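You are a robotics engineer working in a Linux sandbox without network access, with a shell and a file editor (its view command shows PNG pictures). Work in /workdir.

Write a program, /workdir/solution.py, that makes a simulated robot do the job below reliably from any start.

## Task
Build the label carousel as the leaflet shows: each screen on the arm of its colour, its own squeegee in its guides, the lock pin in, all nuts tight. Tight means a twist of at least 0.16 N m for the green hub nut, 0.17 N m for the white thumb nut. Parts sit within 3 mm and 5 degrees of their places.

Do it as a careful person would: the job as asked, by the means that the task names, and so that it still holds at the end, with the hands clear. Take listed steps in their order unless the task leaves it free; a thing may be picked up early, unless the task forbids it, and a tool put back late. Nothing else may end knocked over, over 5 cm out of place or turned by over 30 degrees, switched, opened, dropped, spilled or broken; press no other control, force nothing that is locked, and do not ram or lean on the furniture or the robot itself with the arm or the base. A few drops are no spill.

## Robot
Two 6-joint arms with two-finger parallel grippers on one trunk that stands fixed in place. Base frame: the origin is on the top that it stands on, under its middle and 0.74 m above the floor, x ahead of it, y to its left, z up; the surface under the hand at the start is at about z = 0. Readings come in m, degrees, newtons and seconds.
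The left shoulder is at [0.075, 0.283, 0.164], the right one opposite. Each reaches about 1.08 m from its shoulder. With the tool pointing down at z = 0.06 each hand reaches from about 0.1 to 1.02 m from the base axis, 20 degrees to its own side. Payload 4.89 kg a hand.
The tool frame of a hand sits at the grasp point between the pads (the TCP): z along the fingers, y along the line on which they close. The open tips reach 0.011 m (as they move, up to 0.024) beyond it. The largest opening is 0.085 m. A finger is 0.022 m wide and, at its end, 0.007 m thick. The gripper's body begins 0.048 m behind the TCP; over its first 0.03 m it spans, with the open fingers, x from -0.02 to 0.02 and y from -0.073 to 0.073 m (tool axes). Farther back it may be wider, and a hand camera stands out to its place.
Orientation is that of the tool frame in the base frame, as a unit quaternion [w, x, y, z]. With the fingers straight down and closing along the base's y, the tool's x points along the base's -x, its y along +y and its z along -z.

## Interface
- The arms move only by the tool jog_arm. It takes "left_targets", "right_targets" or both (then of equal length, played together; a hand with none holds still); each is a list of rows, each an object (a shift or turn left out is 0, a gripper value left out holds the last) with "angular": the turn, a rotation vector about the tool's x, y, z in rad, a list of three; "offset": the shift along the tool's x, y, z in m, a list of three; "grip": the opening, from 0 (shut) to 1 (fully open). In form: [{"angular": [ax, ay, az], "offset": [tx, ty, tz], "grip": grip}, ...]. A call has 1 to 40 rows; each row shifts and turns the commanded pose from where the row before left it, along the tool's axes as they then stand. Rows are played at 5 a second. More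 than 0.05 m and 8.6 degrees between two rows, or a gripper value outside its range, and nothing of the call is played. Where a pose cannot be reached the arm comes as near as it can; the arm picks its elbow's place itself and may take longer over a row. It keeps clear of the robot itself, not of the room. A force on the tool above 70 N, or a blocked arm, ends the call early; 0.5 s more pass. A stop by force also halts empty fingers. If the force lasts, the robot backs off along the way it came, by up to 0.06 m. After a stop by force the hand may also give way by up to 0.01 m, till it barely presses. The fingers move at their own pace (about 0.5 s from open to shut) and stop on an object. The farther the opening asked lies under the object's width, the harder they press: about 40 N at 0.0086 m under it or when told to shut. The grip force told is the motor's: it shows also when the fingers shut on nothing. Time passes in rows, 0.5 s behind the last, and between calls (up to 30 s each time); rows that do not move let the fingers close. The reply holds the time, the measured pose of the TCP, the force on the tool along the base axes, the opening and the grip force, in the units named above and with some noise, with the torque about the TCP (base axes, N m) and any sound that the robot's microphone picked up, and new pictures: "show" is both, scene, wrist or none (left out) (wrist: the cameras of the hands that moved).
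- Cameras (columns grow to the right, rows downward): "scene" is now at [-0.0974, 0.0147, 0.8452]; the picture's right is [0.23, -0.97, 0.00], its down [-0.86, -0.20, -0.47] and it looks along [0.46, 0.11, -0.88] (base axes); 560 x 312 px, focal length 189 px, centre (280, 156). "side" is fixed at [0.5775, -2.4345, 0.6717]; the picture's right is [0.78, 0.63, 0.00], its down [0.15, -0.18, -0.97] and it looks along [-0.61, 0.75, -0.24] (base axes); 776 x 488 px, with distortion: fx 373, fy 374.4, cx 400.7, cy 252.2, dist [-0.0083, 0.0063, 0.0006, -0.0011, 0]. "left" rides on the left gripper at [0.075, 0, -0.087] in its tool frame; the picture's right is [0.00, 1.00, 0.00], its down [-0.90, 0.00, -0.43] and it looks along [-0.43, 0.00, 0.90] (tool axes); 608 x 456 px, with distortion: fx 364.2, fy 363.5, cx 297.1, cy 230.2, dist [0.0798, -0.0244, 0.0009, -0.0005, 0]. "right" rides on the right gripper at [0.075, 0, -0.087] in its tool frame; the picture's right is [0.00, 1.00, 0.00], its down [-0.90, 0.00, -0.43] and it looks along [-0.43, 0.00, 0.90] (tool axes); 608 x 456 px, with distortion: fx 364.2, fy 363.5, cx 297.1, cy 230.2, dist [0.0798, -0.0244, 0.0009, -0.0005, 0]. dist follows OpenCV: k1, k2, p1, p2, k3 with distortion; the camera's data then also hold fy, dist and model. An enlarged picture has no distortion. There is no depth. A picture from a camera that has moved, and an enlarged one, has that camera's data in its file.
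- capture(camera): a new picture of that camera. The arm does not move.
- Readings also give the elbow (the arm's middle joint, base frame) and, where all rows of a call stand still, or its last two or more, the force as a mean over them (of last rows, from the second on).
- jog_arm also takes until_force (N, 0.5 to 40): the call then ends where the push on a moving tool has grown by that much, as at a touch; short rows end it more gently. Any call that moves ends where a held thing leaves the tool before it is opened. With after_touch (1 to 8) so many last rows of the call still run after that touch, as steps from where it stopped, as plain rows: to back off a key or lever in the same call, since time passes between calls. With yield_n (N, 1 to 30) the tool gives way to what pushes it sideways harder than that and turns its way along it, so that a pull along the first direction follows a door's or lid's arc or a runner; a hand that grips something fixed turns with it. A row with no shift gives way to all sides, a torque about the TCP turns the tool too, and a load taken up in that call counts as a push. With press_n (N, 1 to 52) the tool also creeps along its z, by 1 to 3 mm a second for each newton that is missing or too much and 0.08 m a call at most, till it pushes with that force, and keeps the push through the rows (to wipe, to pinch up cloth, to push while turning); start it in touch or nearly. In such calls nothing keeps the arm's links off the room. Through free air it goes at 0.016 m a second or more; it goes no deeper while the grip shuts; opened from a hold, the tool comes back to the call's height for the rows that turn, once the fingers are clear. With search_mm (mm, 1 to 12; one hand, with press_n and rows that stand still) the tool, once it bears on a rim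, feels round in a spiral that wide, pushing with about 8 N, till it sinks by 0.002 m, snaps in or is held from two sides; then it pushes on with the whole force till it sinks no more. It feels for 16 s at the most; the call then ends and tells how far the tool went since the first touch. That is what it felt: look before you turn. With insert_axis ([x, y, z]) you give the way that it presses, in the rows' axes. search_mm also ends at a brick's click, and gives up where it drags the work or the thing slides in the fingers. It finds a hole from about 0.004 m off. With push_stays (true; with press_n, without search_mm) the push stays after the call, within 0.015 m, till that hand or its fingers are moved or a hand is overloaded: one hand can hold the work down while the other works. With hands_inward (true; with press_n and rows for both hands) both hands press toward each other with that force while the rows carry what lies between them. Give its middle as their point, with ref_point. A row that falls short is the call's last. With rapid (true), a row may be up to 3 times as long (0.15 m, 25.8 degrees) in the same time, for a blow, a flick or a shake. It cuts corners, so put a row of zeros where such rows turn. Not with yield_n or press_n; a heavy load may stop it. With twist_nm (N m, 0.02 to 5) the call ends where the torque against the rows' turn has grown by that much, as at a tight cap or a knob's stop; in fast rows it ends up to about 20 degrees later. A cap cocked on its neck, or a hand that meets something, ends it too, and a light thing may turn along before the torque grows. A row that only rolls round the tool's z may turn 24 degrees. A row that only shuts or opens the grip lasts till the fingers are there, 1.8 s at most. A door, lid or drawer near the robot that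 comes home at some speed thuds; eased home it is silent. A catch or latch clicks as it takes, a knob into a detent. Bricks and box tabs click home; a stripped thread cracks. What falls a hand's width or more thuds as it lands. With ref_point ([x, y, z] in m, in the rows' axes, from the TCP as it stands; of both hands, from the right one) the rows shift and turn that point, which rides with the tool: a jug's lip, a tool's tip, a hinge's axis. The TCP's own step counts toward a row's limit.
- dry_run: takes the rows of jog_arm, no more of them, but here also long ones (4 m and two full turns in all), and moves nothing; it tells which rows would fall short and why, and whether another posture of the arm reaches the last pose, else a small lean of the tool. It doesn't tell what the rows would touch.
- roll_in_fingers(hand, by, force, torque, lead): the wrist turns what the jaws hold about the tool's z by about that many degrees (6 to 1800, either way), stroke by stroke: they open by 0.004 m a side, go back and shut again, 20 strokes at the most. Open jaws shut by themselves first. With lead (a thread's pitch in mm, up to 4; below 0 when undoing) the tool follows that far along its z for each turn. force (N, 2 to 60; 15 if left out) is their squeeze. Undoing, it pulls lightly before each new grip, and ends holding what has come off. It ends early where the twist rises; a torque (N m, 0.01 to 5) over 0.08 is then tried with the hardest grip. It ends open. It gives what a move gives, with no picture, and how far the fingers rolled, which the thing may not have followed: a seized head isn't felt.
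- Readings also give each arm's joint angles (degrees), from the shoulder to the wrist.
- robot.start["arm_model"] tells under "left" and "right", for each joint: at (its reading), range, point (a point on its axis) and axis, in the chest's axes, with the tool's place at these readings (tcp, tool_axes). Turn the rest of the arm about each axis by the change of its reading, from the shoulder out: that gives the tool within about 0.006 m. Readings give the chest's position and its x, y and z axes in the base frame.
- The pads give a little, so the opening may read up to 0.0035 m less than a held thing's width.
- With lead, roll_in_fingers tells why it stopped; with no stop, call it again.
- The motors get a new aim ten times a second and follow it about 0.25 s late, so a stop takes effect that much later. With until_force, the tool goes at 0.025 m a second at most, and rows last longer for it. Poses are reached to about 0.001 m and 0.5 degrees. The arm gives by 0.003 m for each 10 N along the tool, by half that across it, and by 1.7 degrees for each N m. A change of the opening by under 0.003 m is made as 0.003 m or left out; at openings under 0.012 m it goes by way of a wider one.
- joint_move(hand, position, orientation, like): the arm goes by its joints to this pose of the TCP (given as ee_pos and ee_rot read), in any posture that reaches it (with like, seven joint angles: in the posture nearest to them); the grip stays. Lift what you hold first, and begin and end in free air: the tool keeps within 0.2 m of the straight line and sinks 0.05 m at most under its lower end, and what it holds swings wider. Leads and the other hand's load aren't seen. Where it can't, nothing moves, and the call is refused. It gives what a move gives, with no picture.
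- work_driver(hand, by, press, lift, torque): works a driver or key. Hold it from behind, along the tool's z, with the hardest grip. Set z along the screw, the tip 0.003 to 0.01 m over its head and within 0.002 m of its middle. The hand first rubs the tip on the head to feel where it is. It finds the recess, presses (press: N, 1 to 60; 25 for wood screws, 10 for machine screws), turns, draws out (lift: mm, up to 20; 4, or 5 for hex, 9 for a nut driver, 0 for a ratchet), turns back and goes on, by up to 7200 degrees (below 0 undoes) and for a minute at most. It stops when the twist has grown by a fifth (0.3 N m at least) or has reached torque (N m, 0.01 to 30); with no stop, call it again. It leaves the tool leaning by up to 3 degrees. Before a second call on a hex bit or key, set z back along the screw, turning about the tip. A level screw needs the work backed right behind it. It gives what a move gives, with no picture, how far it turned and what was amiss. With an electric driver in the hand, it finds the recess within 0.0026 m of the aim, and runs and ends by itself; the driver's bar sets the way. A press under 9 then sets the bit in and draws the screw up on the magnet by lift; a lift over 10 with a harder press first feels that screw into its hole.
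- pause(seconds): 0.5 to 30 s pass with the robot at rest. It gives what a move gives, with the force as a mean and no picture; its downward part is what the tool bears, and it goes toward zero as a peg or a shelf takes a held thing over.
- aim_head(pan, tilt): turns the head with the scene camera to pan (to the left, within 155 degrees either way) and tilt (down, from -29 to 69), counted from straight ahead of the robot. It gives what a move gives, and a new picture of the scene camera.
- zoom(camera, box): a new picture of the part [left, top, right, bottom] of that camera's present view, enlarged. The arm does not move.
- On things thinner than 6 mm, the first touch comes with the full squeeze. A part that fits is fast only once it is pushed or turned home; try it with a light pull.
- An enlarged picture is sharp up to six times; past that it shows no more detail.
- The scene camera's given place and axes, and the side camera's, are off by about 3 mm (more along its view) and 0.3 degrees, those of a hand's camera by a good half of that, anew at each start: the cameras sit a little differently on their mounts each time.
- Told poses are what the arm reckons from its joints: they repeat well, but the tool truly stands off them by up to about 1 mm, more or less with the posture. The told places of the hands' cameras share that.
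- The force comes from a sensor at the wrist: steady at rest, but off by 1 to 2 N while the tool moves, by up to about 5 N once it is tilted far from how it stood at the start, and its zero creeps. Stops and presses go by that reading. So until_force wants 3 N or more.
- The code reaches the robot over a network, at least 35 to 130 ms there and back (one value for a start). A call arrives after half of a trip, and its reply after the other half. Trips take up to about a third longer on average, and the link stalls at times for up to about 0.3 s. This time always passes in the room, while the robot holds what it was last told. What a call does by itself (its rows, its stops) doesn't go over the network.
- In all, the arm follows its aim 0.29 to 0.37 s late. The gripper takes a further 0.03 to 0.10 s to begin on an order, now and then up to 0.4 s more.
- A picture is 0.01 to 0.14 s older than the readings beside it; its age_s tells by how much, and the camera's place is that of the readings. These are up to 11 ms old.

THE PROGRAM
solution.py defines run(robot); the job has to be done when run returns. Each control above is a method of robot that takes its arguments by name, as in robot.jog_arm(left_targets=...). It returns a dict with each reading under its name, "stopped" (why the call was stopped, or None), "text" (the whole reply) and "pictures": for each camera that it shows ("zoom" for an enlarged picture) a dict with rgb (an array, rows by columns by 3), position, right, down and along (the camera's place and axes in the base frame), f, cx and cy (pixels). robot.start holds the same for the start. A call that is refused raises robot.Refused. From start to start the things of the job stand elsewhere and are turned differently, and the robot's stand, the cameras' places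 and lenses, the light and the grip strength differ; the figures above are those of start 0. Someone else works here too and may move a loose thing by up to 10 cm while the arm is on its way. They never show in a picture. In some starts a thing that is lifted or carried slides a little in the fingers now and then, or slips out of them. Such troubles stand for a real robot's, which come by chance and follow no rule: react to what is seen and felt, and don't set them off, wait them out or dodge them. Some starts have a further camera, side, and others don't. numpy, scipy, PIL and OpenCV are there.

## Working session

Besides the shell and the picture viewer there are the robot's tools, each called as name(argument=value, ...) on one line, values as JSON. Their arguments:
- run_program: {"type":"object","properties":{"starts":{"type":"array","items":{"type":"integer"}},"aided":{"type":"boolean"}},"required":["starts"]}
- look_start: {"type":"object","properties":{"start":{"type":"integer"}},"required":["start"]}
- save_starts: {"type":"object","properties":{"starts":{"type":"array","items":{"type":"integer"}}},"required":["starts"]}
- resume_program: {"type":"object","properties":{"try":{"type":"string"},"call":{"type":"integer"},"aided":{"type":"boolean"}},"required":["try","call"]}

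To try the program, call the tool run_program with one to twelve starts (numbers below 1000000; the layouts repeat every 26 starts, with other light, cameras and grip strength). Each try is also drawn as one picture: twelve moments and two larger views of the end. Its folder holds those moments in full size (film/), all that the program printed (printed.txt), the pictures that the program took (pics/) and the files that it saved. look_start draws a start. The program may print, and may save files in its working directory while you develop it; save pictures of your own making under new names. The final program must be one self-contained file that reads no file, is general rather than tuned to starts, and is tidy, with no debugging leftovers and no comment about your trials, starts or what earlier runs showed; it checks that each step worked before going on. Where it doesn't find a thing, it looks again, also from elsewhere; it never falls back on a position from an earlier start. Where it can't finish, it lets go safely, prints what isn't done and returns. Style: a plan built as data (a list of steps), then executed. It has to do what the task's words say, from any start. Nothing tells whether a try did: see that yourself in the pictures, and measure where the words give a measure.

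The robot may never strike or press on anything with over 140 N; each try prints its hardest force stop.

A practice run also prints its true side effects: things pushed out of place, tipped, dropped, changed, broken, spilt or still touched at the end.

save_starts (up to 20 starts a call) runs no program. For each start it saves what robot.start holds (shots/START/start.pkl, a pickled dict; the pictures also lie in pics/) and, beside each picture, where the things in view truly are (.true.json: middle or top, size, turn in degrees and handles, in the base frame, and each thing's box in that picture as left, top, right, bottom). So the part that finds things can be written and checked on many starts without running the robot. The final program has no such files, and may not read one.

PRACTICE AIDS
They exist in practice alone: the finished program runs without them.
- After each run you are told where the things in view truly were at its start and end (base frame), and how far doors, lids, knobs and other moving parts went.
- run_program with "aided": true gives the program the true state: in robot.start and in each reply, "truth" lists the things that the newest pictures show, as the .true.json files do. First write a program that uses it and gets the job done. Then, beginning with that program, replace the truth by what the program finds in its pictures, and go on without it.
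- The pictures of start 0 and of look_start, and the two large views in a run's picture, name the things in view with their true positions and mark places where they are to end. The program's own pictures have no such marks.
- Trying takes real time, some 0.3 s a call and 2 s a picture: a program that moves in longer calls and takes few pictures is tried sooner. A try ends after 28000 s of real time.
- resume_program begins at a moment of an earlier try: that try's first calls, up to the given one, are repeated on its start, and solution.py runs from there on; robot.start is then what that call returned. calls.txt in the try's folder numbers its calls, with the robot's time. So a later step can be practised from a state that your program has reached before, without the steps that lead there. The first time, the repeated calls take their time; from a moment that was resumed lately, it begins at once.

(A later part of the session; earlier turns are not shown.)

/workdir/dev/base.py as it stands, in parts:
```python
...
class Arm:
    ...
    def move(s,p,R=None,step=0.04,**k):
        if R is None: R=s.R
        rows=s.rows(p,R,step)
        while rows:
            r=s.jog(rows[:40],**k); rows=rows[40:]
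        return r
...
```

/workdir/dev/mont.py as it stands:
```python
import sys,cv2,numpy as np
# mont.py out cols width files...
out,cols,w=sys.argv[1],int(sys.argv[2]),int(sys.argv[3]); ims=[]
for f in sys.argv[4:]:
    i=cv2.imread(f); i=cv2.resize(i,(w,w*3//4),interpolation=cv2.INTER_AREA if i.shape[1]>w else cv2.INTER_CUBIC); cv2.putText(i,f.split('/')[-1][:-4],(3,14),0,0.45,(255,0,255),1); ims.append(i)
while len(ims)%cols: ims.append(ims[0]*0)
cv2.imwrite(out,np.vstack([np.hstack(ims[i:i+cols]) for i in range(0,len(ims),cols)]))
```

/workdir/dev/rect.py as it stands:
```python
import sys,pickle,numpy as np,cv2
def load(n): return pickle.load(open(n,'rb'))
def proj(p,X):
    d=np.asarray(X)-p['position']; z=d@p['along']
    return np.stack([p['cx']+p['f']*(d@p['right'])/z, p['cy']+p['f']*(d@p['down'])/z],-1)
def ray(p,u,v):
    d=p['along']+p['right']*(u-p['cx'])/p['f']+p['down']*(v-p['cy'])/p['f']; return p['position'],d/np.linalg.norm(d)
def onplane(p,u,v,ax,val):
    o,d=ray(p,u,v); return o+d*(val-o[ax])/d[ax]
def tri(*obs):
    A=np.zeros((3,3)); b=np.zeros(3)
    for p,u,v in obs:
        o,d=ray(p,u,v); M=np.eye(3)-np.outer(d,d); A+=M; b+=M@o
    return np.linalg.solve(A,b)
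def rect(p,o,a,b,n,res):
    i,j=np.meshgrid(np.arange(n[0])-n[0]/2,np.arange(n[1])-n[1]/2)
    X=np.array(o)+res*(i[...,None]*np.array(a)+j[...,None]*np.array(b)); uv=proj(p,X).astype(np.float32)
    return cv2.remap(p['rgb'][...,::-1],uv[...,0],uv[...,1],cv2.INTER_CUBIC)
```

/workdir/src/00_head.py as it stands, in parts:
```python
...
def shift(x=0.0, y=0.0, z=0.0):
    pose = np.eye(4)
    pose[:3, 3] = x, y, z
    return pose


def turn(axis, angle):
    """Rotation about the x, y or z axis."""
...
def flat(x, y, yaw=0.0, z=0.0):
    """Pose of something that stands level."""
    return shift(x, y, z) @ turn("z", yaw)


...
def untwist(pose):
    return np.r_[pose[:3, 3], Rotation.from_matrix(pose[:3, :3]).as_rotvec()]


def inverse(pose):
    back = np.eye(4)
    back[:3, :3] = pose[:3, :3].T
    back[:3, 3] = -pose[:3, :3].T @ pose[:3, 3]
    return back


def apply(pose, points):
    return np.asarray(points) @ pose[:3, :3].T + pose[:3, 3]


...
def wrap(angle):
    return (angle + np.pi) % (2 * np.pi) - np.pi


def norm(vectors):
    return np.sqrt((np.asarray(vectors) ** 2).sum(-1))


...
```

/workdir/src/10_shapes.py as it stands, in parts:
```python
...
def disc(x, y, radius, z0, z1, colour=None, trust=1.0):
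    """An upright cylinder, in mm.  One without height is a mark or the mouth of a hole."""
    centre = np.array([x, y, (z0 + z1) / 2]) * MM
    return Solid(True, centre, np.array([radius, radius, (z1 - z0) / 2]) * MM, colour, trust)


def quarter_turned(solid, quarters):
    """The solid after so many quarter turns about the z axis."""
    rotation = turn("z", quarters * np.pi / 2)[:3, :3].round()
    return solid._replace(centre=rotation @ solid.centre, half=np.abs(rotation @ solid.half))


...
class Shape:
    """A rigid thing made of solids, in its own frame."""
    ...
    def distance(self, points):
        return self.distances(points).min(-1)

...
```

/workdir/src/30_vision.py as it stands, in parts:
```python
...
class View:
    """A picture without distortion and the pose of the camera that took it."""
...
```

run_program(starts=[0])

```text
start 0: the program ran to its end; ended at 59 s after 59 calls; force stops 0; side effects: none; picture: runs/007_start0/film.png
truly, at the start (base frame, m): carousel base middle [0.339, 0.26, 0.047], turned -90.0 degrees; white platen middle [0.379, 0.152, 0.006], turned -81.0 degrees; four-armed rotor middle [0.4, 0.498, 0.017], turned -90.0 degrees; white collar middle [0.621, -0.036, 0.004], turned 137.0 degrees; yellow screen middle [0.523, 0.124, 0.014], turned 3.0 degrees; small yellow squeegee middle [0.517, -0.019, 0.033], turned -90.0 degrees; red screen middle [0.27, 0.367, 0.014], turned 90.0 degrees; small red squeegee middle [0.449, -0.019, 0.033], turned -90.0 degrees; blue screen middle [0.528, 0.404, 0.014], turned 179.0 degrees; small blue squeegee middle [0.551, -0.019, 0.033], turned -90.0 degrees; black screen middle [0.275, 0.117, 0.014], turned 0.0 degrees; small black squeegee middle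 [0.483, -0.019, 0.033], turned -90.0 degrees; orange lock pin middle [0.556, 0.262, 0.007], turned 24.0 degrees; green hub nut middle [0.14, 0.128, 0.008], turned 28.0 degrees; white thumb nut middle [0.54, -0.114, 0.008], turned 53.0 degrees; carousel leaflet middle [0.692, 0.26, 0.133], turned -90.0 degrees
truly, at the end (base frame, m): carousel base middle [0.339, 0.26, 0.047], turned -90.0 degrees; white platen middle [0.379, 0.152, 0.006], turned -81.0 degrees; brass bearing ring middle [0.366, 0.036, 0.004], turned 55.0 degrees; four-armed rotor middle [0.4, 0.498, 0.017], turned -90.0 degrees; yellow screen middle [0.523, 0.124, 0.014], turned 3.0 degrees; small yellow squeegee middle [0.517, -0.019, 0.033], turned -90.0 degrees; red screen middle [0.27, 0.367, 0.014], turned 90.0 degrees; small red squeegee middle [0.449, -0.019, 0.033], turned -90.0 degrees; blue screen middle [0.528, 0.404, 0.014], turned 179.0 degrees; small blue squeegee middle [0.551, -0.019, 0.033], turned -90.0 degrees; black screen middle [0.275, 0.117, 0.014], turned 0.0 degrees; small black squeegee middle [0.483, -0.019, 0.033], turned -90.0 degrees; orange lock pin middle [0.556, 0.262, 0.007], turned 24.0 degrees; green hub nut middle [0.14, 0.128, 0.008], turned 28.0 degrees; white thumb nut middle [0.54, -0.114, 0.008], turned 53.0 degrees; white thumb nut middle [0.122, -0.058, 0.008], turned -161.0 degrees
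truly, parts that move: light switch rocker turns from -7 (shut) to 7 (open) degrees: 7 at the start, 7 to 7 on the way, 7 at the end
9 -0.2666  0.3926] [ 0.3648 -0.2295 -0.9024] [ 0.5318  0.8469 -0.0004] 0.024
8.6 [0.4325, -0.3064, 0.3065] [0.0, 0.277, 0.961, -0.001] [-0.3, -0.4, 0.2]
None None None None [ 0.3708 -0.2667  0.3926] [ 0.3652 -0.2289 -0.9024] [ 0.5305  0.8477 -0.0004] 0.04
{'angular': [0, 0, -0.14]} 5
10.4 [0.4325, -0.3063, 0.3064] [0.0, -0.002, 1.0, 0.0] [-0.3, -0.3, -0.5]
None None None None [ 0.359  -0.3058  0.3927] [ 0.4311  0.0015 -0.9023] [-0.0035  1.      0.    ] 0.051
11.6 [0.4325, -0.3063, 0.3064] [0.0, -0.001, 1.0, 0.0] [-0.2, -0.4, -0.4]
None None None None [ 0.359  -0.3057  0.3927] [ 0.4311  0.0011 -0.9023] [-0.0028  1.     -0.0001] 0.023
{'offset': [0, 0, 0.04]} 4
13.3 [0.4328, -0.3067, 0.2262] [0.0, -0.001, 1.0, 0.0] [0.0, -0.4, 0.3]
None None None None [ 0.3594 -0.3058  0.3125] [ 0.4309  0.0014 -0.9023] [-0.0028  1.      0.0003] 0.053
14.5 [0.4328, -0.3067, 0.2263] [0.0, -0.001, 1.0, 0.0] [0.0, -0.3, 0.4]
None None None None [ 0.3594 -0.3058  0.3125] [ 0.4308  0.0014 -0.9024] [-0.0027  1.      0.0003] 0.035
{'offset': [0.001, 0, 0]} 1
15.6 [0.4319, -0.3069, 0.2262] [0.0, -0.001, 1.0, 0.0] [-0.1, -0.4, 0.0]
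None None None None [ 0.3582 -0.306   0.3124] [ 0.4308  0.0011 -0.9025] [-0.0025  1.      0.    ] 0.053
16.8 [0.4319, -0.3069, 0.2262] [0.0, -0.001, 1.0, 0.0] [0.2, -0.2, 0.1]
None None None None [ 0.3582 -0.3059  0.3124] [ 0.4308  0.0011 -0.9025] [-0.0025  1.      0.    ] 0.035
{'offset': [0.0003, 0, 0]} 1
17.9 [0.4319, -0.3069, 0.2262] [0.0, -0.001, 1.0, 0.0] [-0.1, -0.5, 0.0]
None None None None [ 0.3582 -0.3059  0.3124] [ 0.4308  0.001  -0.9025] [-0.0025  1.      0.    ] 0.039
19.1 [0.4319, -0.3069, 0.2262] [0.0, -0.001, 1.0, 0.0] [0.2, -0.3, -0.1]
None None None None [ 0.3582 -0.3059  0.3124] [ 0.4308  0.0011 -0.9025] [-0.0025  1.      0.    ] 0.021
1.02 times; it has an f, cx and cy of its own ['stopped', 'text', '1.02 times; it has an f, cx and cy of its own', 'pictures']
right hand would fall short: row 1, 2, 3 (row 1: the arm would meet the robot's body; short by 0.035 m and 0.0 degrees; no clear posture reaches the last pose from here; it does with the tool turned by [-11.0, 11.0, 0.0] degrees about the base axes) ['stopped', 'text', 'right hand would fall short', 'pictures']
None [ 0.3503 -0.0497  0.4498]
None [ 0.5499 -0.0497  0.4498]
None [ 0.5509 -0.3006  0.4503]
None [ 0.4499 -0.2997  0.4492]
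None [0.4493 0.0004 0.449 ]
None [ 0.6203 -0.0497  0.4198]
None [ 0.1997 -0.0205  0.4495]
None [ 0.2504 -0.0195  0.45  ]
None [ 0.2723 -0.0334  0.4289]
```

```bash
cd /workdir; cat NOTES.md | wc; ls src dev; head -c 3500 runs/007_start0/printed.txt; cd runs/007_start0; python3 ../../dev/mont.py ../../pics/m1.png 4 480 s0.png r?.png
```

```text
     19     425    2578
dev:
base.py
dims.py
kin0.py
mont.py
rect.py

src:
00_head.py
10_shapes.py
30_vision.py
{'offset': [0.04, 0, 0]} 4
1.6 [0.4325, -0.1468, 0.3058] [0.001, 0.0, 1.0, 0.0] [1.2, -0.2, -0.2]
None None None None [ 0.3589 -0.1458  0.3921] [ 0.4322 -0.     -0.9018] [-0.0008  1.     -0.0004] 0.033
2.8 [0.4329, -0.1468, 0.3059] [0.0, 0.0, 1.0, 0.0] [1.3, -0.1, -0.2]
None None None None [ 0.3594 -0.1457  0.392 ] [ 0.4306 -0.0001 -0.9026] [-0.0007  1.     -0.0004] 0.038
{'offset': [0, -0.04, 0], 'angular': [0, 0, 0.0]} 4
4.4 [0.4324, -0.3064, 0.3067] [0.0, 0.0, 1.0, 0.002] [0.5, -0.7, -0.2]
None None None None [ 0.3591 -0.3061  0.3926] [ 0.431   0.0026 -0.9024] [-0.001   1.      0.0023] 0.025
5.7 [0.4325, -0.3064, 0.3065] [0.0, 0.0, 1.0, 0.0] [0.4, -0.1, 0.0]
None None None None [ 0.359  -0.3057  0.3928] [ 0.4307  0.0003 -0.9025] [-0.0008  1.     -0.0001] 0.037
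{'angular': [0, 0, 0.14]} 4
7.3 [0.4325, -0.3064, 0.3065] [0.0, 0.277, 0.961, -0.001] [-0.2, -0.4, 0.0]
None None None None [ 0.3709 -0.2666  0.3926] [ 0.3648 -0.2295 -0.9024] [ 0.5318  0.8469 -0.0004] 0.024
8.6 [0.4325, -0.3064, 0.3065] [0.0, 0.277, 0.961, -0.001] [-0.3, -0.4, 0.2]
None None None None [ 0.3708 -0.2667  0.3926] [ 0.3652 -0.2289 -0.9024] [ 0.5305  0.8477 -0.0004] 0.04
{'angular': [0, 0, -0.14]} 5
10.4 [0.4325, -0.3063, 0.3064] [0.0, -0.002, 1.0, 0.0] [-0.3, -0.3, -0.5]
None None None None [ 0.359  -0.3058  0.3927] [ 0.4311  0.0015 -0.9023] [-0.0035  1.      0.    ] 0.051
11.6 [0.4325, -0.3063, 0.3064] [0.0, -0.001, 1.0, 0.0] [-0.2, -0.4, -0.4]
None None None None [ 0.359  -0.3057  0.3927] [ 0.4311  0.0011 -0.9023] [-0.0028  1.     -0.0001] 0.023
{'offset': [0, 0, 0.04]} 4
13.3 [0.4328, -0.3067, 0.2262] [0.0, -0.001, 1.0, 0.0] [0.0, -0.4, 0.3]
None None None None [ 0.3594 -0.3058  0.3125] [ 0.4309  0.0014 -0.9023] [-0.0028  1.      0.0003] 0.053
14.5 [0.4328, -0.3067, 0.2263] [0.0, -0.001, 1.0, 0.0] [0.0, -0.3, 0.4]
None None None None [ 0.3594 -0.3058  0.3125] [ 0.4308  0.0014 -0.9024] [-0.0027  1.      0.0003] 0.035
{'offset': [0.001, 0, 0]} 1
15.6 [0.4319, -0.3069, 0.2262] [0.0, -0.001, 1.0, 0.0] [-0.1, -0.4, 0.0]
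None None None None [ 0.3582 -0.306   0.3124] [ 0.4308  0.0011 -0.9025] [-0.0025  1.      0.    ] 0.053
16.8 [0.4319, -0.3069, 0.2262] [0.0, -0.001, 1.0, 0.0] [0.2, -0.2, 0.1]
None None None None [ 0.3582 -0.3059  0.3124] [ 0.4308  0.0011 -0.9025] [-0.0025  1.      0.    ] 0.035
{'offset': [0.0003, 0, 0]} 1
17.9 [0.4319, -0.3069, 0.2262] [0.0, -0.001, 1.0, 0.0] [-0.1, -0.5, 0.0]
None None None None [ 0.3582 -0.3059  0.3124] [ 0.4308  0.001  -0.9025] [-0.0025  1.      0.    ] 0.039
19.1 [0.4319, -0.3069, 0.2262] [0.0, -0.001, 1.0, 0.0] [0.2, -0.3, -0.1]
None None None None [ 0.3582 -0.3059  0.3124] [ 0.4308  0.0011 -0.9025] [-0.0025  1.      0.    ] 0.021
1.02 times; it has an f, cx and cy of its own ['stopped', 'text', '1.02 times; it has an f, cx and cy of its own', 'pictures']
right hand would fall short: row 1, 2, 3 (row 1: the arm would meet the robot's body; short by 0.035 m and 0.0 degrees; no clear posture reaches the last pose from here; it does with the tool turned by [-11.0, 11.0, 0.0] degrees about the base axes) ['stopped', 'text', 'right hand would fall short', 'pictures']
None [ 0.3503 -0.0497  0.4498]
None [ 0.5499 -0.0497  0.4498]
None [ 0.5509 -0.3006  0.4503]
None [ 0.4499 -0.2997  0.4492]
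None [0.4493 0.0004 0.449 ]
None [ 0.6203 -0.0497  0.4198]
None [ 0.1997 -0.0205  0.4495]
None [ 0.2504 -0.0195  0.45  ]
None [ 0.2723 -0.0334  0.4289]
```

View /workdir/pics/m1.png

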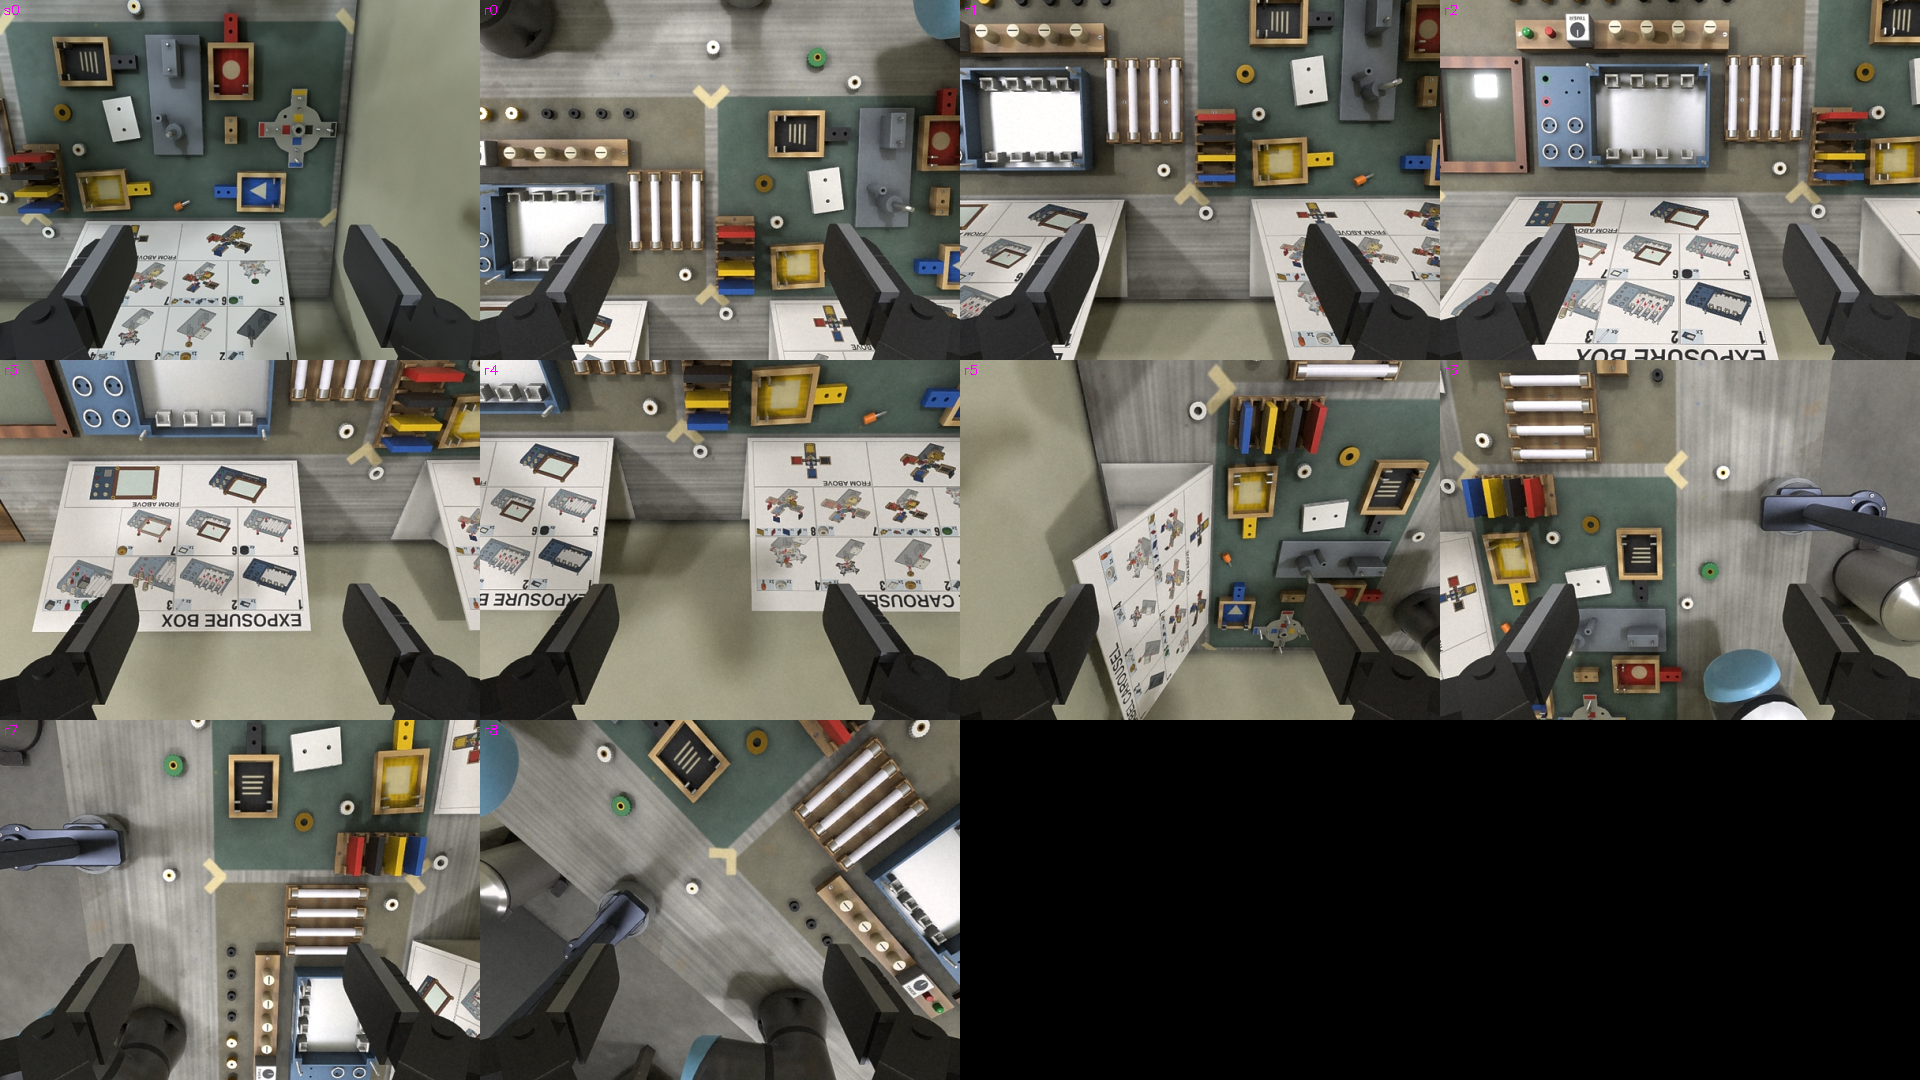

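```bash
cd /workdir
python3 - <<'EOF'
import sys; sys.path.insert(0,'dev')
from rect import *
np.set_printoptions(precision=3,suppress=True)
D='runs/007_start0/'
P=lambda n: load(D+n+'.pkl')
k=608/480
def px(n,u,v):
    i=['s0','r0','r1','r2','r3','r4','r5','r6','r7','r8'].index(n); return (P(n),(u-480*(i%4))*k,(v-360*(i//4))*k)
print('car leaf foot',onplane(*px('r4',752,438),2,0.003),onplane(*px('s0',86,222),2,0.003),onplane(*px('s0',284,222),2,0.003))
print('car leaf top',tri(px('r4',752,609),px('r5',1073,559)), 'back',onplane(*px('r5',1102,463),2,0),onplane(*px('r5',1212,464),2,0))
print('exp leaf foot',onplane(*px('r3',297,460),2,0.003),onplane(*px('r3',69,461),2,0.003),'top',tri(px('r3',311,631),px('r4',600,600)),onplane(*px('r3',311,631),2,0.265),onplane(*px('r3',33,631),2,0.265),'back',onplane(*px('r4',634,517),2,0))
print('table front',onplane(*px('r4',680,521),2,0),onplane(*px('r1',1190,298),2,0),'back edge',onplane(*px('r7',78,900),2,0),onplane(*px('r6',1825,420),2,0))
print('mast foot',tri(px('r6',1763,497),px('r7',123,862)),tri(px('r6',1763,528),px('r7',123,832)),onplane(*px('r6',1885,505),2,0.04))
print('tube',tri(px('r1',1177,60),px('r2',1797,57),px('r0',700,174)))
print('box peg',tri(px('r1',1085,168),px('r3',266,436),px('r4',548,411)))
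print('starter',tri(px('r1',1076,31),px('r2',1710,26),px('r0',613,153)))
print('foot',tri(px('r0',628,113),px('r7',231,951)))
ims=[]
for n,c in (('r0',[0.3,-0.05,0.01]),('r1',[0.5,-0.05,0.01])):
    im=rect(P(n),c,[0,1,0],[1,0,0],(700,600),0.001)
    for x in np.arange(0,0.9,0.05): 
        j=int(round((x-c[0])*1000+300)); cv2.line(im,(0,j),(700,j),(255,255,0),1); cv2.putText(im,'%.2f'%x,(0,j-2),0,0.4,(0,0,255),1)
    for y in np.arange(-0.35,0.3,0.05): 
        j=int(round((y-c[1])*1000+350)); cv2.line(im,(j,0),(j,600),(255,255,0),1); cv2.putText(im,'%.2f'%y,(j,10),0,0.4,(0,0,255),1)
    ims.append(im)
cv2.imwrite('pics/m1.png',np.hstack(ims))
EOF
```

```text
car leaf foot [0.598 0.062 0.003] [0.599 0.049 0.003] [0.599 0.483 0.003]
car leaf top [0.746 0.053 0.261] back [0.784 0.051 0.   ] [0.593 0.052 0.   ]
exp leaf foot [ 0.596 -0.185  0.003] [ 0.597 -0.607  0.003] top [ 0.749 -0.184  0.256] [ 0.748 -0.185  0.265] [ 0.746 -0.604  0.265] back [ 0.788 -0.19   0.   ]
table front [ 0.8   -0.086  0.   ] [ 0.794 -0.063  0.   ] back edge [-0.057 -0.11   0.   ] [-0.057 -0.146  0.   ]
mast foot [ 0.068 -0.024  0.085] [0.07  0.023 0.089] [-0.16  -0.004  0.04 ]
tube [ 0.344 -0.084  0.013]
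box peg [ 0.532 -0.25   0.052]
starter [ 0.306 -0.242  0.042]
foot [ 0.239 -0.207  0.023]
```

View /workdir/pics/m1.png

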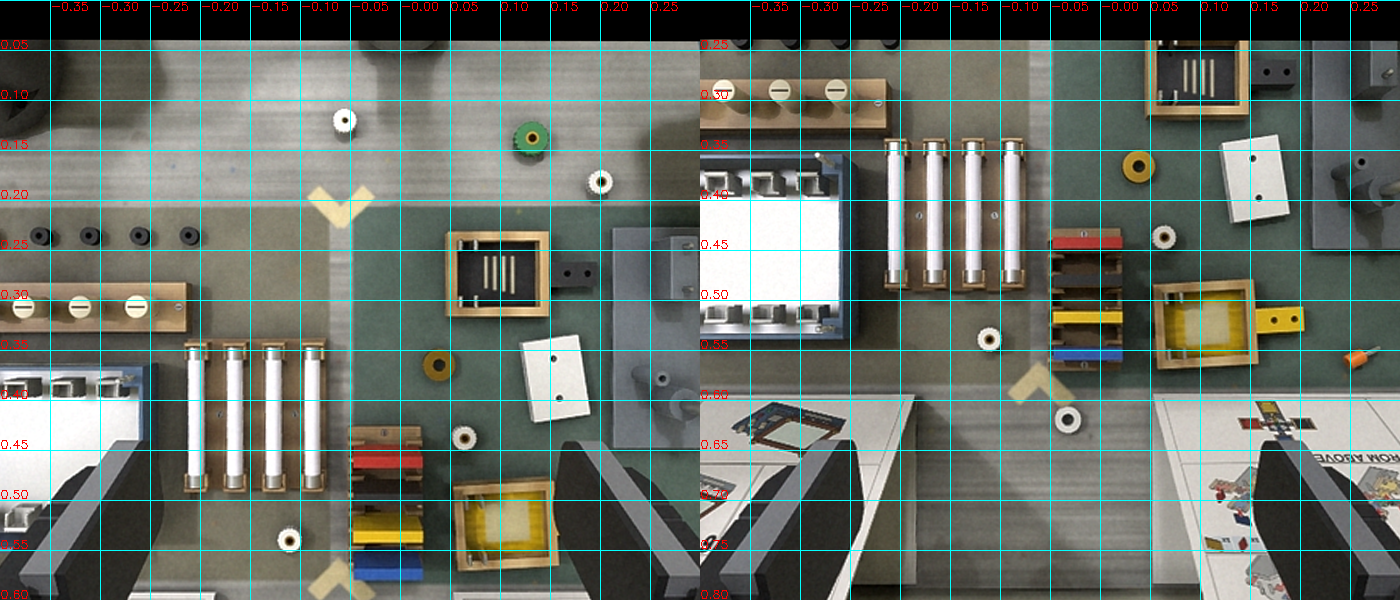

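```bash
cd /workdir
cat > src/15_kit.py <<'EOF'
# ---------------------------------------------------------------- the kit

# A place for the pads: its point on the resting part, the lowest the tips may go, the width
# (all in mm), the heading of the hand (None: any) and how much it is disliked.
Grip = namedtuple("Grip", "x y floor width heading cost", defaults=(None, 0.0))
# A way to lie on the bench: the part's pose over a level frame, the height at which it is
# searched for, how many turns look the same (0: all) and where it can be gripped.
Rest = namedtuple("Rest", "pose level symmetry grips")
Kind = namedtuple("Kind", "shape rests")


def upright(solids, level, symmetry, grips, spacing=1.5):
    return Kind(Shape(solids, spacing * MM), [Rest(np.eye(4), level * MM, symmetry, grips)])


def washer(radius, colour):
    solids = [disc(0, 0, radius, 0, 8, colour), disc(0, 0, 6.4, 8, 8)]
    return upright(solids, 8, 0, [Grip(0, 0, 1.5, 2 * radius)], spacing=1)


def knurled_nut(radius, neck, insert, bore, colour):
    solids = [disc(0, 0, neck, 0, 5, colour, 0.3), disc(0, 0, radius - 0.3, 5, 14.1, colour, 0.3),
              disc(0, 0, insert, 15, 15, "brass", 2), disc(0, 0, bore, 15, 15, "dark", 2)]
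    return upright(solids, 15, 0, [Grip(0, 0, 4.5, 2 * radius)], spacing=1)


def screen(colour):
    """A screen, with its origin where the spindle will be."""
    solids = [box(31, 78, -12, 12, 0, 16, colour), box(78, 178, -42, 42, 0, 16, "wood"),
              disc(40, 0, 3.35, 16, 16, trust=2), disc(60, 0, 3.35, 16, 16, trust=2),
              box(87, 169, -33, 33, 16, 16)]
    solids += [box(x - 1.5, x + 1.5, side * 22, side * 33, 16, 27, trust=0.3)
               for x in (153.2, 167.8) for side in (-1, 1)]
    grips = [Grip(x, 0, 3, 24, 0, cost) for x, cost in ((63, 0), (55, 0.2), (46, 0.5))]
    return upright(solids, 16, 1, grips, spacing=2)


def squeegee(colour):
    solids = [box(-5, 5, -31.5, 31.5, 10, 54, colour), box(-2.5, 2.5, -31.5, 31.5, 0, 10, trust=0)]
    return upright(solids, 54, 2, [Grip(0, 0, 38, 10, np.pi / 2)])


COLOURS = ("yellow", "red", "blue", "black")  # the rotor's arms, a quarter turn apart
LOCK = 25.5  # x and y of the lock pin's hole, in the rotor and in the base

BASE = upright(
    [box(-50, 172, -50, 50, 0, 9, "slate", 0.4), box(98, 158, -13, 13, 9, 45.5, "slate", 0.4),
     disc(0, 0, 15, 9, 46, "slate"), disc(0, 0, 6, 46, 79.5), disc(0, 0, 4, 79.5, 93, trust=0.5),
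     disc(0, 0, 3, 94.5, 94.5), disc(LOCK, LOCK, 7, 9, 53, "slate"), disc(LOCK, LOCK, 3.4, 53, 53, trust=2),
     disc(108, 0, 3, 45.5, 53), disc(148, 0, 3, 45.5, 53)],
    9, 1, [Grip(110, 0, 20, 26, 0)], spacing=2)
ROTOR = upright(
    [disc(0, 0, 48, 0, 8, "metal", 0.4), disc(0, 0, 12, 8, 20, "metal"), disc(0, 0, 6.25, 20, 20, trust=2),
     disc(LOCK, LOCK, 3.45, 8, 8, "dark", 2)]
    + [quarter_turned(solid, k) for k, colour in enumerate(COLOURS) for solid in (
        box(30, 77, -15, 15, 0, 8, "metal"), box(15, 30, -9, 9, 8, 8, colour), box(66, 75, -13, 13, 8, 8, colour),
        disc(40, 0, 3, 8, 24, trust=0.4), disc(60, 0, 3, 8, 33, trust=0.4))],
    8, 1, [Grip(0, 0, 9.5, 24)], spacing=2)
PLATEN = upright([box(-40, 40, -28, 28, 0, 12, "white"), disc(-20, 0, 3.5, 12, 12, trust=2),
                  disc(20, 0, 3.5, 12, 12, trust=2)], 12, 2, [Grip(0, 0, 2, 56, 0)])
PIN = Kind(Shape([disc(0, 0, 7, 0, 16, "orange"), disc(0, 0, 3, -18.5, 0)], MM),
           [Rest(shift(z=7 * MM) @ turn("y", -np.pi / 2), 7 * MM, 1, [Grip(-10, 0, 1.2, 14, 0)])])
KINDS = {"base": BASE, "rotor": ROTOR, "platen": PLATEN, "lock pin": PIN,
         "bearing ring": washer(16, "brass"), "collar": washer(13, "white"),
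         "hub nut": knurled_nut(17, 9, 6.4, 4.25, "green"), "thumb nut": knurled_nut(12, 8, 5.4, 3.25, "white"),
         **{f"{colour} screen": screen(colour) for colour in COLOURS},
         **{f"{colour} squeegee": squeegee(colour) for colour in COLOURS}}

# The work place, in the frame of the squeegee rack, which is screwed to the bench.
SLOTS = (-51, -17, 17, 51)
RACK = upright([box(x - 5, x + 5, -31.5, 31.5, 28, 60, colour)
                for x, colour in zip(SLOTS, ("red", "black", "yellow", "blue"))], 60, 1, [])
BENCH = (-557 * MM, 290 * MM), (-200 * MM, 600 * MM)  # x and y range in which parts can lie
WALLS = Shape([box(-1500, 500, 617, 900, -100, 1500), box(303, 600, -1500, 900, -100, 1500),
               box(-305, -205, 596, 620, 400, 505)])  # left wall, front wall, light switch
FIXTURES = [Shape([solid]) for solid in (
    box(-72, 72, -36, 36, 0, 28),  # the rack
    box(-126, -74, 374, 398, 0, 18),  # the pin's stand
    box(-161, -7, -198, -55, 0, 30),  # the neighbouring kit: tubes, starters, feet, box
    box(-220, -166, -600, -192, 0, 60), box(-274, -250, -600, -178, 0, 28), box(-145, 45, -750, -218, 0, 60))]
LEAFLET = Shape([box(152 * k / 10, 192, -210, 210, 0, 26.5 * (k + 1)) for k in range(10)])
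LEAFLETS = flat(94 * MM, 279 * MM), flat(94 * MM, -376 * MM)


EOF
cat > src/20_arm.py <<'EOF'
# ---------------------------------------------------------------- the arms' geometry

UPPER_ARM, FOREARM, SHOULDER_SIDE, WRIST_SIDE, WRIST_OUT, TOOL = 0.425, 0.392, 0.138, 0.134, 0.1, 0.242
FULL_OPENING = 0.085
LINK_RADII = np.array([0.06, 0.052, 0.058, 0.042, 0.042, 0.042, 0.04])
LINK_BALLS = [(link, t) for link, count in enumerate((5, 15, 5, 15, 6, 6, 7)) for t in np.linspace(0, 1, count)]
ROBOT_FRAME = Shape([disc(60, side * 420, radius, 0, top) for side in (-1, 1) for radius, top in ((76, 30), (62, 232))]
                    + [box(-200, 72, -30, 30, 0, 95), disc(15, 0, 45, 0, 60),
                       box(-230, -105, -40, 40, 0, 900), box(-190, -50, -70, 70, 770, 910)])  # feet, mast, head
POINTING_DOWN = turn("y", np.pi)
CAMERA = shift(0.075, 0, -0.087) @ turn("y", -25.5 * DEG) @ turn("z", np.pi / 2)  # in the tool's frame


def tip_reach(opening):
    """How far the finger tips reach beyond the TCP; they swing forward as they shut."""
    return np.sqrt(0.0575 ** 2 - (opening / 2 - 0.0055) ** 2) - 0.0333


def finger_shape(opening):
    """The fingers as they block the hand camera's view, in the tool's frame."""
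    w, tip = opening / 2 / MM, tip_reach(opening) / MM
    return Shape([box(-x, x, side * (w + y0), side * (w + y1), tip - z0, tip - z1) for side in (-1, 1)
                  for x, y0, y1, z0, z1 in ((12.2, -1.2, 8.5, 39, -1.2), (9, 7, 15, 45, 5), (16, -1, 35, 60, 38))])


def hand_balls(opening):
    """Rows of centre, radius and wanted clearance that cover the hand, in the tool's frame."""
    w, tip = opening / 2 / MM, tip_reach(opening) / MM
    half = [(x, w + 3.5, tip - z, 3.7, 0.6) for x in (-7.5, -2.5, 2.5, 7.5) for z in (4, 9, 15, 21, 27, 33)]
    half += [(x, w + y, tip, 0, 0.6) for x in (-11, 0, 11) for y in (0, 7)]
    half += [(x, w + 10, tip - z, 3.8, 1) for x in (-4, 4) for z in range(10, 41, 6)]
    half += [(x, w + y, tip - 49, 9, 3) for x in (-6, 6) for y in (7, 16, 25)]
    half += [(x, w + 25 + t * (36 - w), tip - 49 - t * (tip + 30), 13, 4) for x in (-7, 7) for t in (0.3, 0.65, 1)]
    half += [(0, 20, -68, 22, 4), (0, 30, -88, 22, 4), (-43, 8, -91, 17, 4), (-43, 8, -110, 17, 4)]
    rows = half + [(x, -y, z, r, c) for x, y, z, r, c in half]
    rows += [(0, 0, -118, 42, 4), (0, 0, -145, 40, 4), (52, 0, -115, 10, 4), (82, 0, -99, 24, 4)]
    return np.array(rows) * MM


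def load_balls(shape, pose):
    """The same for a thing that is held at the given pose in the tool's frame."""
    points = [rim(s, s.centre[2] + sign * s.half[2], 15 * MM)[0][::2 if s.round else 1]
              for s in shape.bodies if s.half.max() > 5 * MM for sign in (-1, 1)]
    points = apply(pose, np.vstack(points))
    return np.c_[points, np.tile([0, -0.5 * MM], (len(points), 1))]


def segment_distances(points, ends):
    """Distances (poses, points, segments) from points (poses, points, 3) to (poses, segments, 2, 3)."""
    start, way = ends[:, None, :, 0], (ends[:, :, 1] - ends[:, :, 0])[:, None]
    offset = points[:, :, None] - start
    t = np.clip((offset * way).sum(-1) / (way * way).sum(-1), 0, 1)
    return norm(offset - t[..., None] * way)


class Chain:
    """Kinematics of one arm, elbow up and wrist outward.  The right arm mirrors the left."""

    def __init__(self, model, chest):
        foot = np.add(model["point"][0], chest)
        self.mirror = np.array([1.0, np.sign(foot[1]), 1.0])
        self.foot = foot * self.mirror
        self.low, self.high = np.delete(model["range"], 2, axis=0).T * DEG + [[4 * DEG], [-4 * DEG]]
        self.low[[2, 4]] = 14 * DEG, 20 * DEG  # keep away from the stretched elbow and wrist
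        self.high[4] = 160 * DEG

    @staticmethod
    def _plane(heading):
        c, s, zero = np.cos(heading), np.sin(heading), np.zeros_like(heading)
        return np.stack([c, s, zero], -1), np.stack([-s, c, zero], -1)

    def forward(self, joints):
        """The links' end points (n, 7, 2, 3) and the tool's poses (n, 4, 4)."""
        q = np.atleast_2d(joints).T[..., None]
        out, side = self._plane(-q[0, :, 0])
        upper, fore, pitch = (np.sin(a) * out + np.cos(a) * UP for a in (q[1], q[1] + q[2], q[1] + q[2] - q[3]))
        ahead = np.cross(side, pitch)
        shoulder = self.foot - SHOULDER_SIDE * side
        elbow = shoulder + UPPER_ARM * upper
        bend = elbow + 0.131 * side
        wrist = bend + FOREARM * fore
        knuckle = wrist - 0.127 * side
        centre = knuckle + WRIST_OUT * ahead
        z = -np.sin(q[4]) * pitch - np.cos(q[4]) * side
        x = -np.cos(q[5]) * ahead + np.sin(q[5]) * np.cross(z, ahead)
        links = np.stack([self.foot - 0.04 * side, shoulder - 0.02 * side, shoulder, elbow,
                          elbow - 0.015 * side, bend - 0.01 * side, bend, wrist, wrist + 0.02 * side, knuckle,
                          knuckle - 0.015 * ahead, centre, centre - 0.02 * z, centre + 0.09 * z], 1)
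        tools = np.tile(np.eye(4), (len(z), 1, 1))
        x, z = x * self.mirror, z * self.mirror
        tools[:, :3] = np.stack([x, np.cross(z, x), z, centre * self.mirror + TOOL * z], -1)
        return (links * self.mirror).reshape(-1, 7, 2, 3), tools

    def solve(self, tools):
        """Joint angles (n, 6) for tool poses; not a number where there are none."""
        tools = np.reshape(tools, (-1, 4, 4))
        x, z = tools[:, :3, 0] * self.mirror, tools[:, :3, 2] * self.mirror
        centre = tools[:, :3, 3] * self.mirror - TOOL * z - self.foot
        with np.errstate(invalid="ignore"):
            heading = np.arctan2(centre[:, 1], centre[:, 0]) + np.arcsin(WRIST_SIDE / norm(centre[:, :2]))
            out, side = self._plane(heading)
            pitch = np.arctan2(-(z * out).sum(1), -z[:, 2])
            ahead = np.cos(pitch)[:, None] * out - np.sin(pitch)[:, None] * UP
            wrist = centre - WRIST_OUT * ahead
            r, h = (wrist * out).sum(1), wrist[:, 2]
            elbow = np.arccos((r * r + h * h - UPPER_ARM ** 2 - FOREARM ** 2) / (2 * UPPER_ARM * FOREARM))
            lift = np.arctan2(r, h) - np.arctan2(FOREARM * np.sin(elbow), UPPER_ARM + FOREARM * np.cos(elbow))
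            swing = np.arccos(-(z * side).sum(1))
        roll = np.arctan2((np.cross(ahead, x) * z).sum(1), -(ahead * x).sum(1))
        return np.c_[-wrap(heading), lift, elbow, lift + elbow - pitch, swing, roll]

    def allows(self, joints):
        """Which postures lie within the joints' ranges, with the wrist well ahead of the foot."""
        q = np.atleast_2d(joints)
        ahead = (UPPER_ARM * np.sin(q[:, 1]) + FOREARM * np.sin(q[:, 1] + q[:, 2])
                 + WRIST_OUT * np.cos(q[:, 1] + q[:, 2] - q[:, 3]))
        return ((q >= self.low) & (q <= self.high)).all(1) & (ahead > 0.06)


# ---------------------------------------------------------------- clearance and paths

PLENTY = 0.04  # clearance beyond which nothing is measured
LINK_CLEARANCE = 8 * MM


class Space:
    """Where one arm can go, with a given hand, among (shape, pose) obstacles and the other arm."""

    def __init__(self, chain, hand, obstacles, other_arm):
        self.chain, self.hand, self.other_arm = chain, hand, other_arm
        self.obstacles = [(shape, inverse(pose), apply(pose, shape.middle), apply(pose, shape.corners)[:, 2].max())
                          for shape, pose in obstacles]
        self.link, self.along = (np.array(column) for column in zip(*LINK_BALLS))
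        self.radii = np.r_[LINK_RADII[self.link] + LINK_CLEARANCE, hand[:, 3] + hand[:, 4]]

    def clearance(self, joints, berth=0.0):
        """Clearance to spare in each posture; the hand keeps a further berth from everything."""
        joints = np.atleast_2d(joints)
        spare = np.full(len(joints), -1.0)
        allowed = self.chain.allows(joints)
        if allowed.any():
            spare[allowed] = self._clearance(joints[allowed], berth)
        return spare

    def _clearance(self, joints, berth):
        links, tools = self.chain.forward(joints)
        t = self.along[:, None]
        points = np.concatenate([links[:, self.link, 0] * (1 - t) + links[:, self.link, 1] * t,
                                 self.hand[:, :3] @ tools[:, :3, :3].transpose(0, 2, 1) + tools[:, None, :3, 3]], 1)
        link = np.r_[self.link, np.full(len(self.hand), 7)]
        radii = self.radii + berth * (link == 7)
        spare = np.minimum(points[..., 2] - radii, PLENTY)
        lowest = points[..., 2] - radii - PLENTY
        for shape, back, middle, top in self.obstacles:
            rows, columns = np.nonzero((lowest < top) & ((link > 1) | (shape is not ROBOT_FRAME)))
            near = norm(points[rows, columns] - middle) < shape.radius + radii[columns] + PLENTY
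            rows, columns = rows[near], columns[near]
            gaps = shape.distance(apply(back, points[rows, columns])) - radii[columns]
            spare[rows, columns] = np.minimum(spare[rows, columns], gaps)
        ends, thickness = self.other_arm
        for first, others, sizes in ((0, ends[None], thickness + LINK_CLEARANCE), (5, links[:, :2], LINK_RADII[:2]),
                                     (7, links[:, 3:4], LINK_RADII[3:4])):
            chosen = link >= first
            gaps = (segment_distances(points[:, chosen], others) - sizes).min(-1) - self.radii[chosen]
            spare[:, chosen] = np.minimum(spare[:, chosen], gaps - 6 * MM * (link[chosen] == 7))
        return spare.min(1)

    def line_clearance(self, starts, ends, count):
        """Least clearance along straight moves of the tool, and the postures at their starts."""
        starts, ends = np.reshape(starts, (-1, 4, 4)), np.reshape(ends, (-1, 4, 4))
        first = self.chain.solve(starts)
        spare = self.clearance(first)
        for t in np.linspace(1, 0, count, endpoint=False):
            alive = spare > 0
            if alive.any():
                joints = self.chain.solve(starts[alive] * (1 - t) + ends[alive] * t)
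                smooth = np.abs(joints - first[alive]).max(1) < 70 * DEG
                spare[alive] = np.minimum(spare[alive], np.where(smooth, self.clearance(joints), -1))
        return spare, first

    def passable(self, a, b, berth):
        """Whether the joints can go straight from a to b."""
        count = int(np.abs((b - a) * [1, 1, 1, 0.6, 0.6, 0.3]).max() / (1.5 * DEG)) + 2
        between = np.linspace(a, b, count)
        return all((self.clearance(part, berth) > 0).all() for part in (between[2::5], between))

    def path(self, start, goal, berth=10 * MM):
        """Postures that lead from start to goal by straight moves of the joints, or None."""
        if self.passable(start, goal, berth):
            return [start, goal]
        random = np.random.default_rng(0)
        trees = [[(start, None)], [(goal, None)]]
        low = np.maximum(np.minimum(start, goal) - 50 * DEG, self.chain.low)
        high = np.minimum(np.maximum(start, goal) + 50 * DEG, self.chain.high)
        for attempt in range(400):
            here, there = trees[attempt % 2], trees[1 - attempt % 2]
            aim = random.uniform(low, high)
            if not self._grow(here, aim, berth, 1):
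                continue
            if self._grow(there, here[-1][0], berth, 20) and np.allclose(there[-1][0], here[-1][0]):
                return self._shorten(self._branch(trees[0])[::-1] + self._branch(trees[1])[1:], berth)
        return None

    def _grow(self, tree, aim, berth, strides):
        """Extend a search tree from its nearest node toward aim; tell whether it grew."""
        node, size = int(np.argmin([norm(q - aim) for q, _ in tree])), len(tree)
        for _ in range(strides):
            q = tree[node][0]
            further = q + (aim - q) * min(1.0, 30 * DEG / max(norm(aim - q), 1e-9))
            if not self.passable(q, further, berth):
                break
            tree.append((further, node))
            node = len(tree) - 1
            if np.allclose(further, aim):
                break
        return len(tree) > size

    @staticmethod
    def _branch(tree):
        postures, node = [], len(tree) - 1
        while node is not None:
            posture, node = tree[node]
            postures.append(posture)
        return postures

    def _shorten(self, postures, berth):
        kept, i = [postures[0]], 0
        while i < len(postures) - 1:
            i = next(j for j in range(len(postures) - 1, i, -1)
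                     if j == i + 1 or self.passable(postures[i], postures[j], berth))
            kept.append(postures[i])
        return kept


EOF
cat > dev/lib.py <<'EOF'
import glob,pickle,json,os,sys,time
for _f in sorted(glob.glob('/workdir/src/*.py')): exec(compile(open(_f).read(),_f,'exec'))
np.set_printoptions(precision=3,suppress=True,linewidth=200)
def load(n): return pickle.load(open(n,'rb'))
EOF
cat > /tmp/t.py <<'EOF'
exec(open('/workdir/dev/lib.py').read())
for s in (0,2,18):
    d=load(f'/workdir/shots/{s}/start.pkl')
    for h in ('left','right'):
        c=Chain(d['arm_model'][h],d['chest position']); q=np.delete(d[h+'_joint angles'],2)*DEG
        L,T=c.forward(q); print(T[0,:3,3]-d[h+'_ee_pos'],untwist(inverse(POINTING_DOWN)@T[0])[3:],L[0,3,0]-d[h+'_elbow'],(c.solve(T)-q)/DEG)
        print(untwist(inverse(T[0]@CAMERA)@View(d['pictures'][h]).told))
    q=np.random.uniform(c.low,c.high,(2000,6)); ok=c.allows(q); e=np.abs(wrap(c.solve(c.forward(q[ok])[1])-q[ok])).max(1); print(ok.mean(),(e>1e-6).mean())
print([round(tip_reach(w/1000)*1000,1) for w in (85,60,40,30,15)], len(hand_balls(0.04)), len(load_balls(ROTOR.shape,np.eye(4))))
EOF
python3 /tmp/t.py
```

```text
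[-0.  0. -0.] [-0.002  0.002  0.   ] [-0.    -0.001 -0.   ] [[-0. -0.  0. -0.  0. -0.]]
[-0.001  0.    -0.    -0.002  0.    -0.001]
[-0. -0. -0.] [0.    0.002 0.   ] [-0. -0. -0.] [[ 0. -0.  0.  0.  0. -0.]]
[ 0.001  0.001  0.001 -0.002  0.001 -0.001]
0.6955 0.0
[-0.  0.  0.] [-0.     0.    -0.002] [0. 0. 0.] [[ 0. -0.  0.  0.  0. -0.]]
[-0.001  0.    -0.    -0.001 -0.     0.001]
[-0. -0. -0.] [ 0.002  0.003 -0.002] [-0.001  0.     0.   ] [[ 0. -0.  0. -0.  0. -0.]]
[ 0.001  0.001  0.001 -0.001 -0.    -0.   ]
0.693 0.0
[ 0.001 -0.    -0.   ] [-0.002 -0.    -0.   ] [0. 0. 0.] [[ 0.  0. -0.  0.  0.  0.]]
[-0.    -0.    -0.    -0.     0.001 -0.   ]
[ 0.001 -0.    -0.   ] [-0.  0.  0.] [ 0.  0. -0.] [[-0.  0.  0.  0.  0.  0.]]
[0.001 0.001 0.001 0.    0.    0.001]
0.6875 0.0
[np.float64(10.7), np.float64(18.7), np.float64(22.3), np.float64(23.4), np.float64(24.2)] 120 280
```

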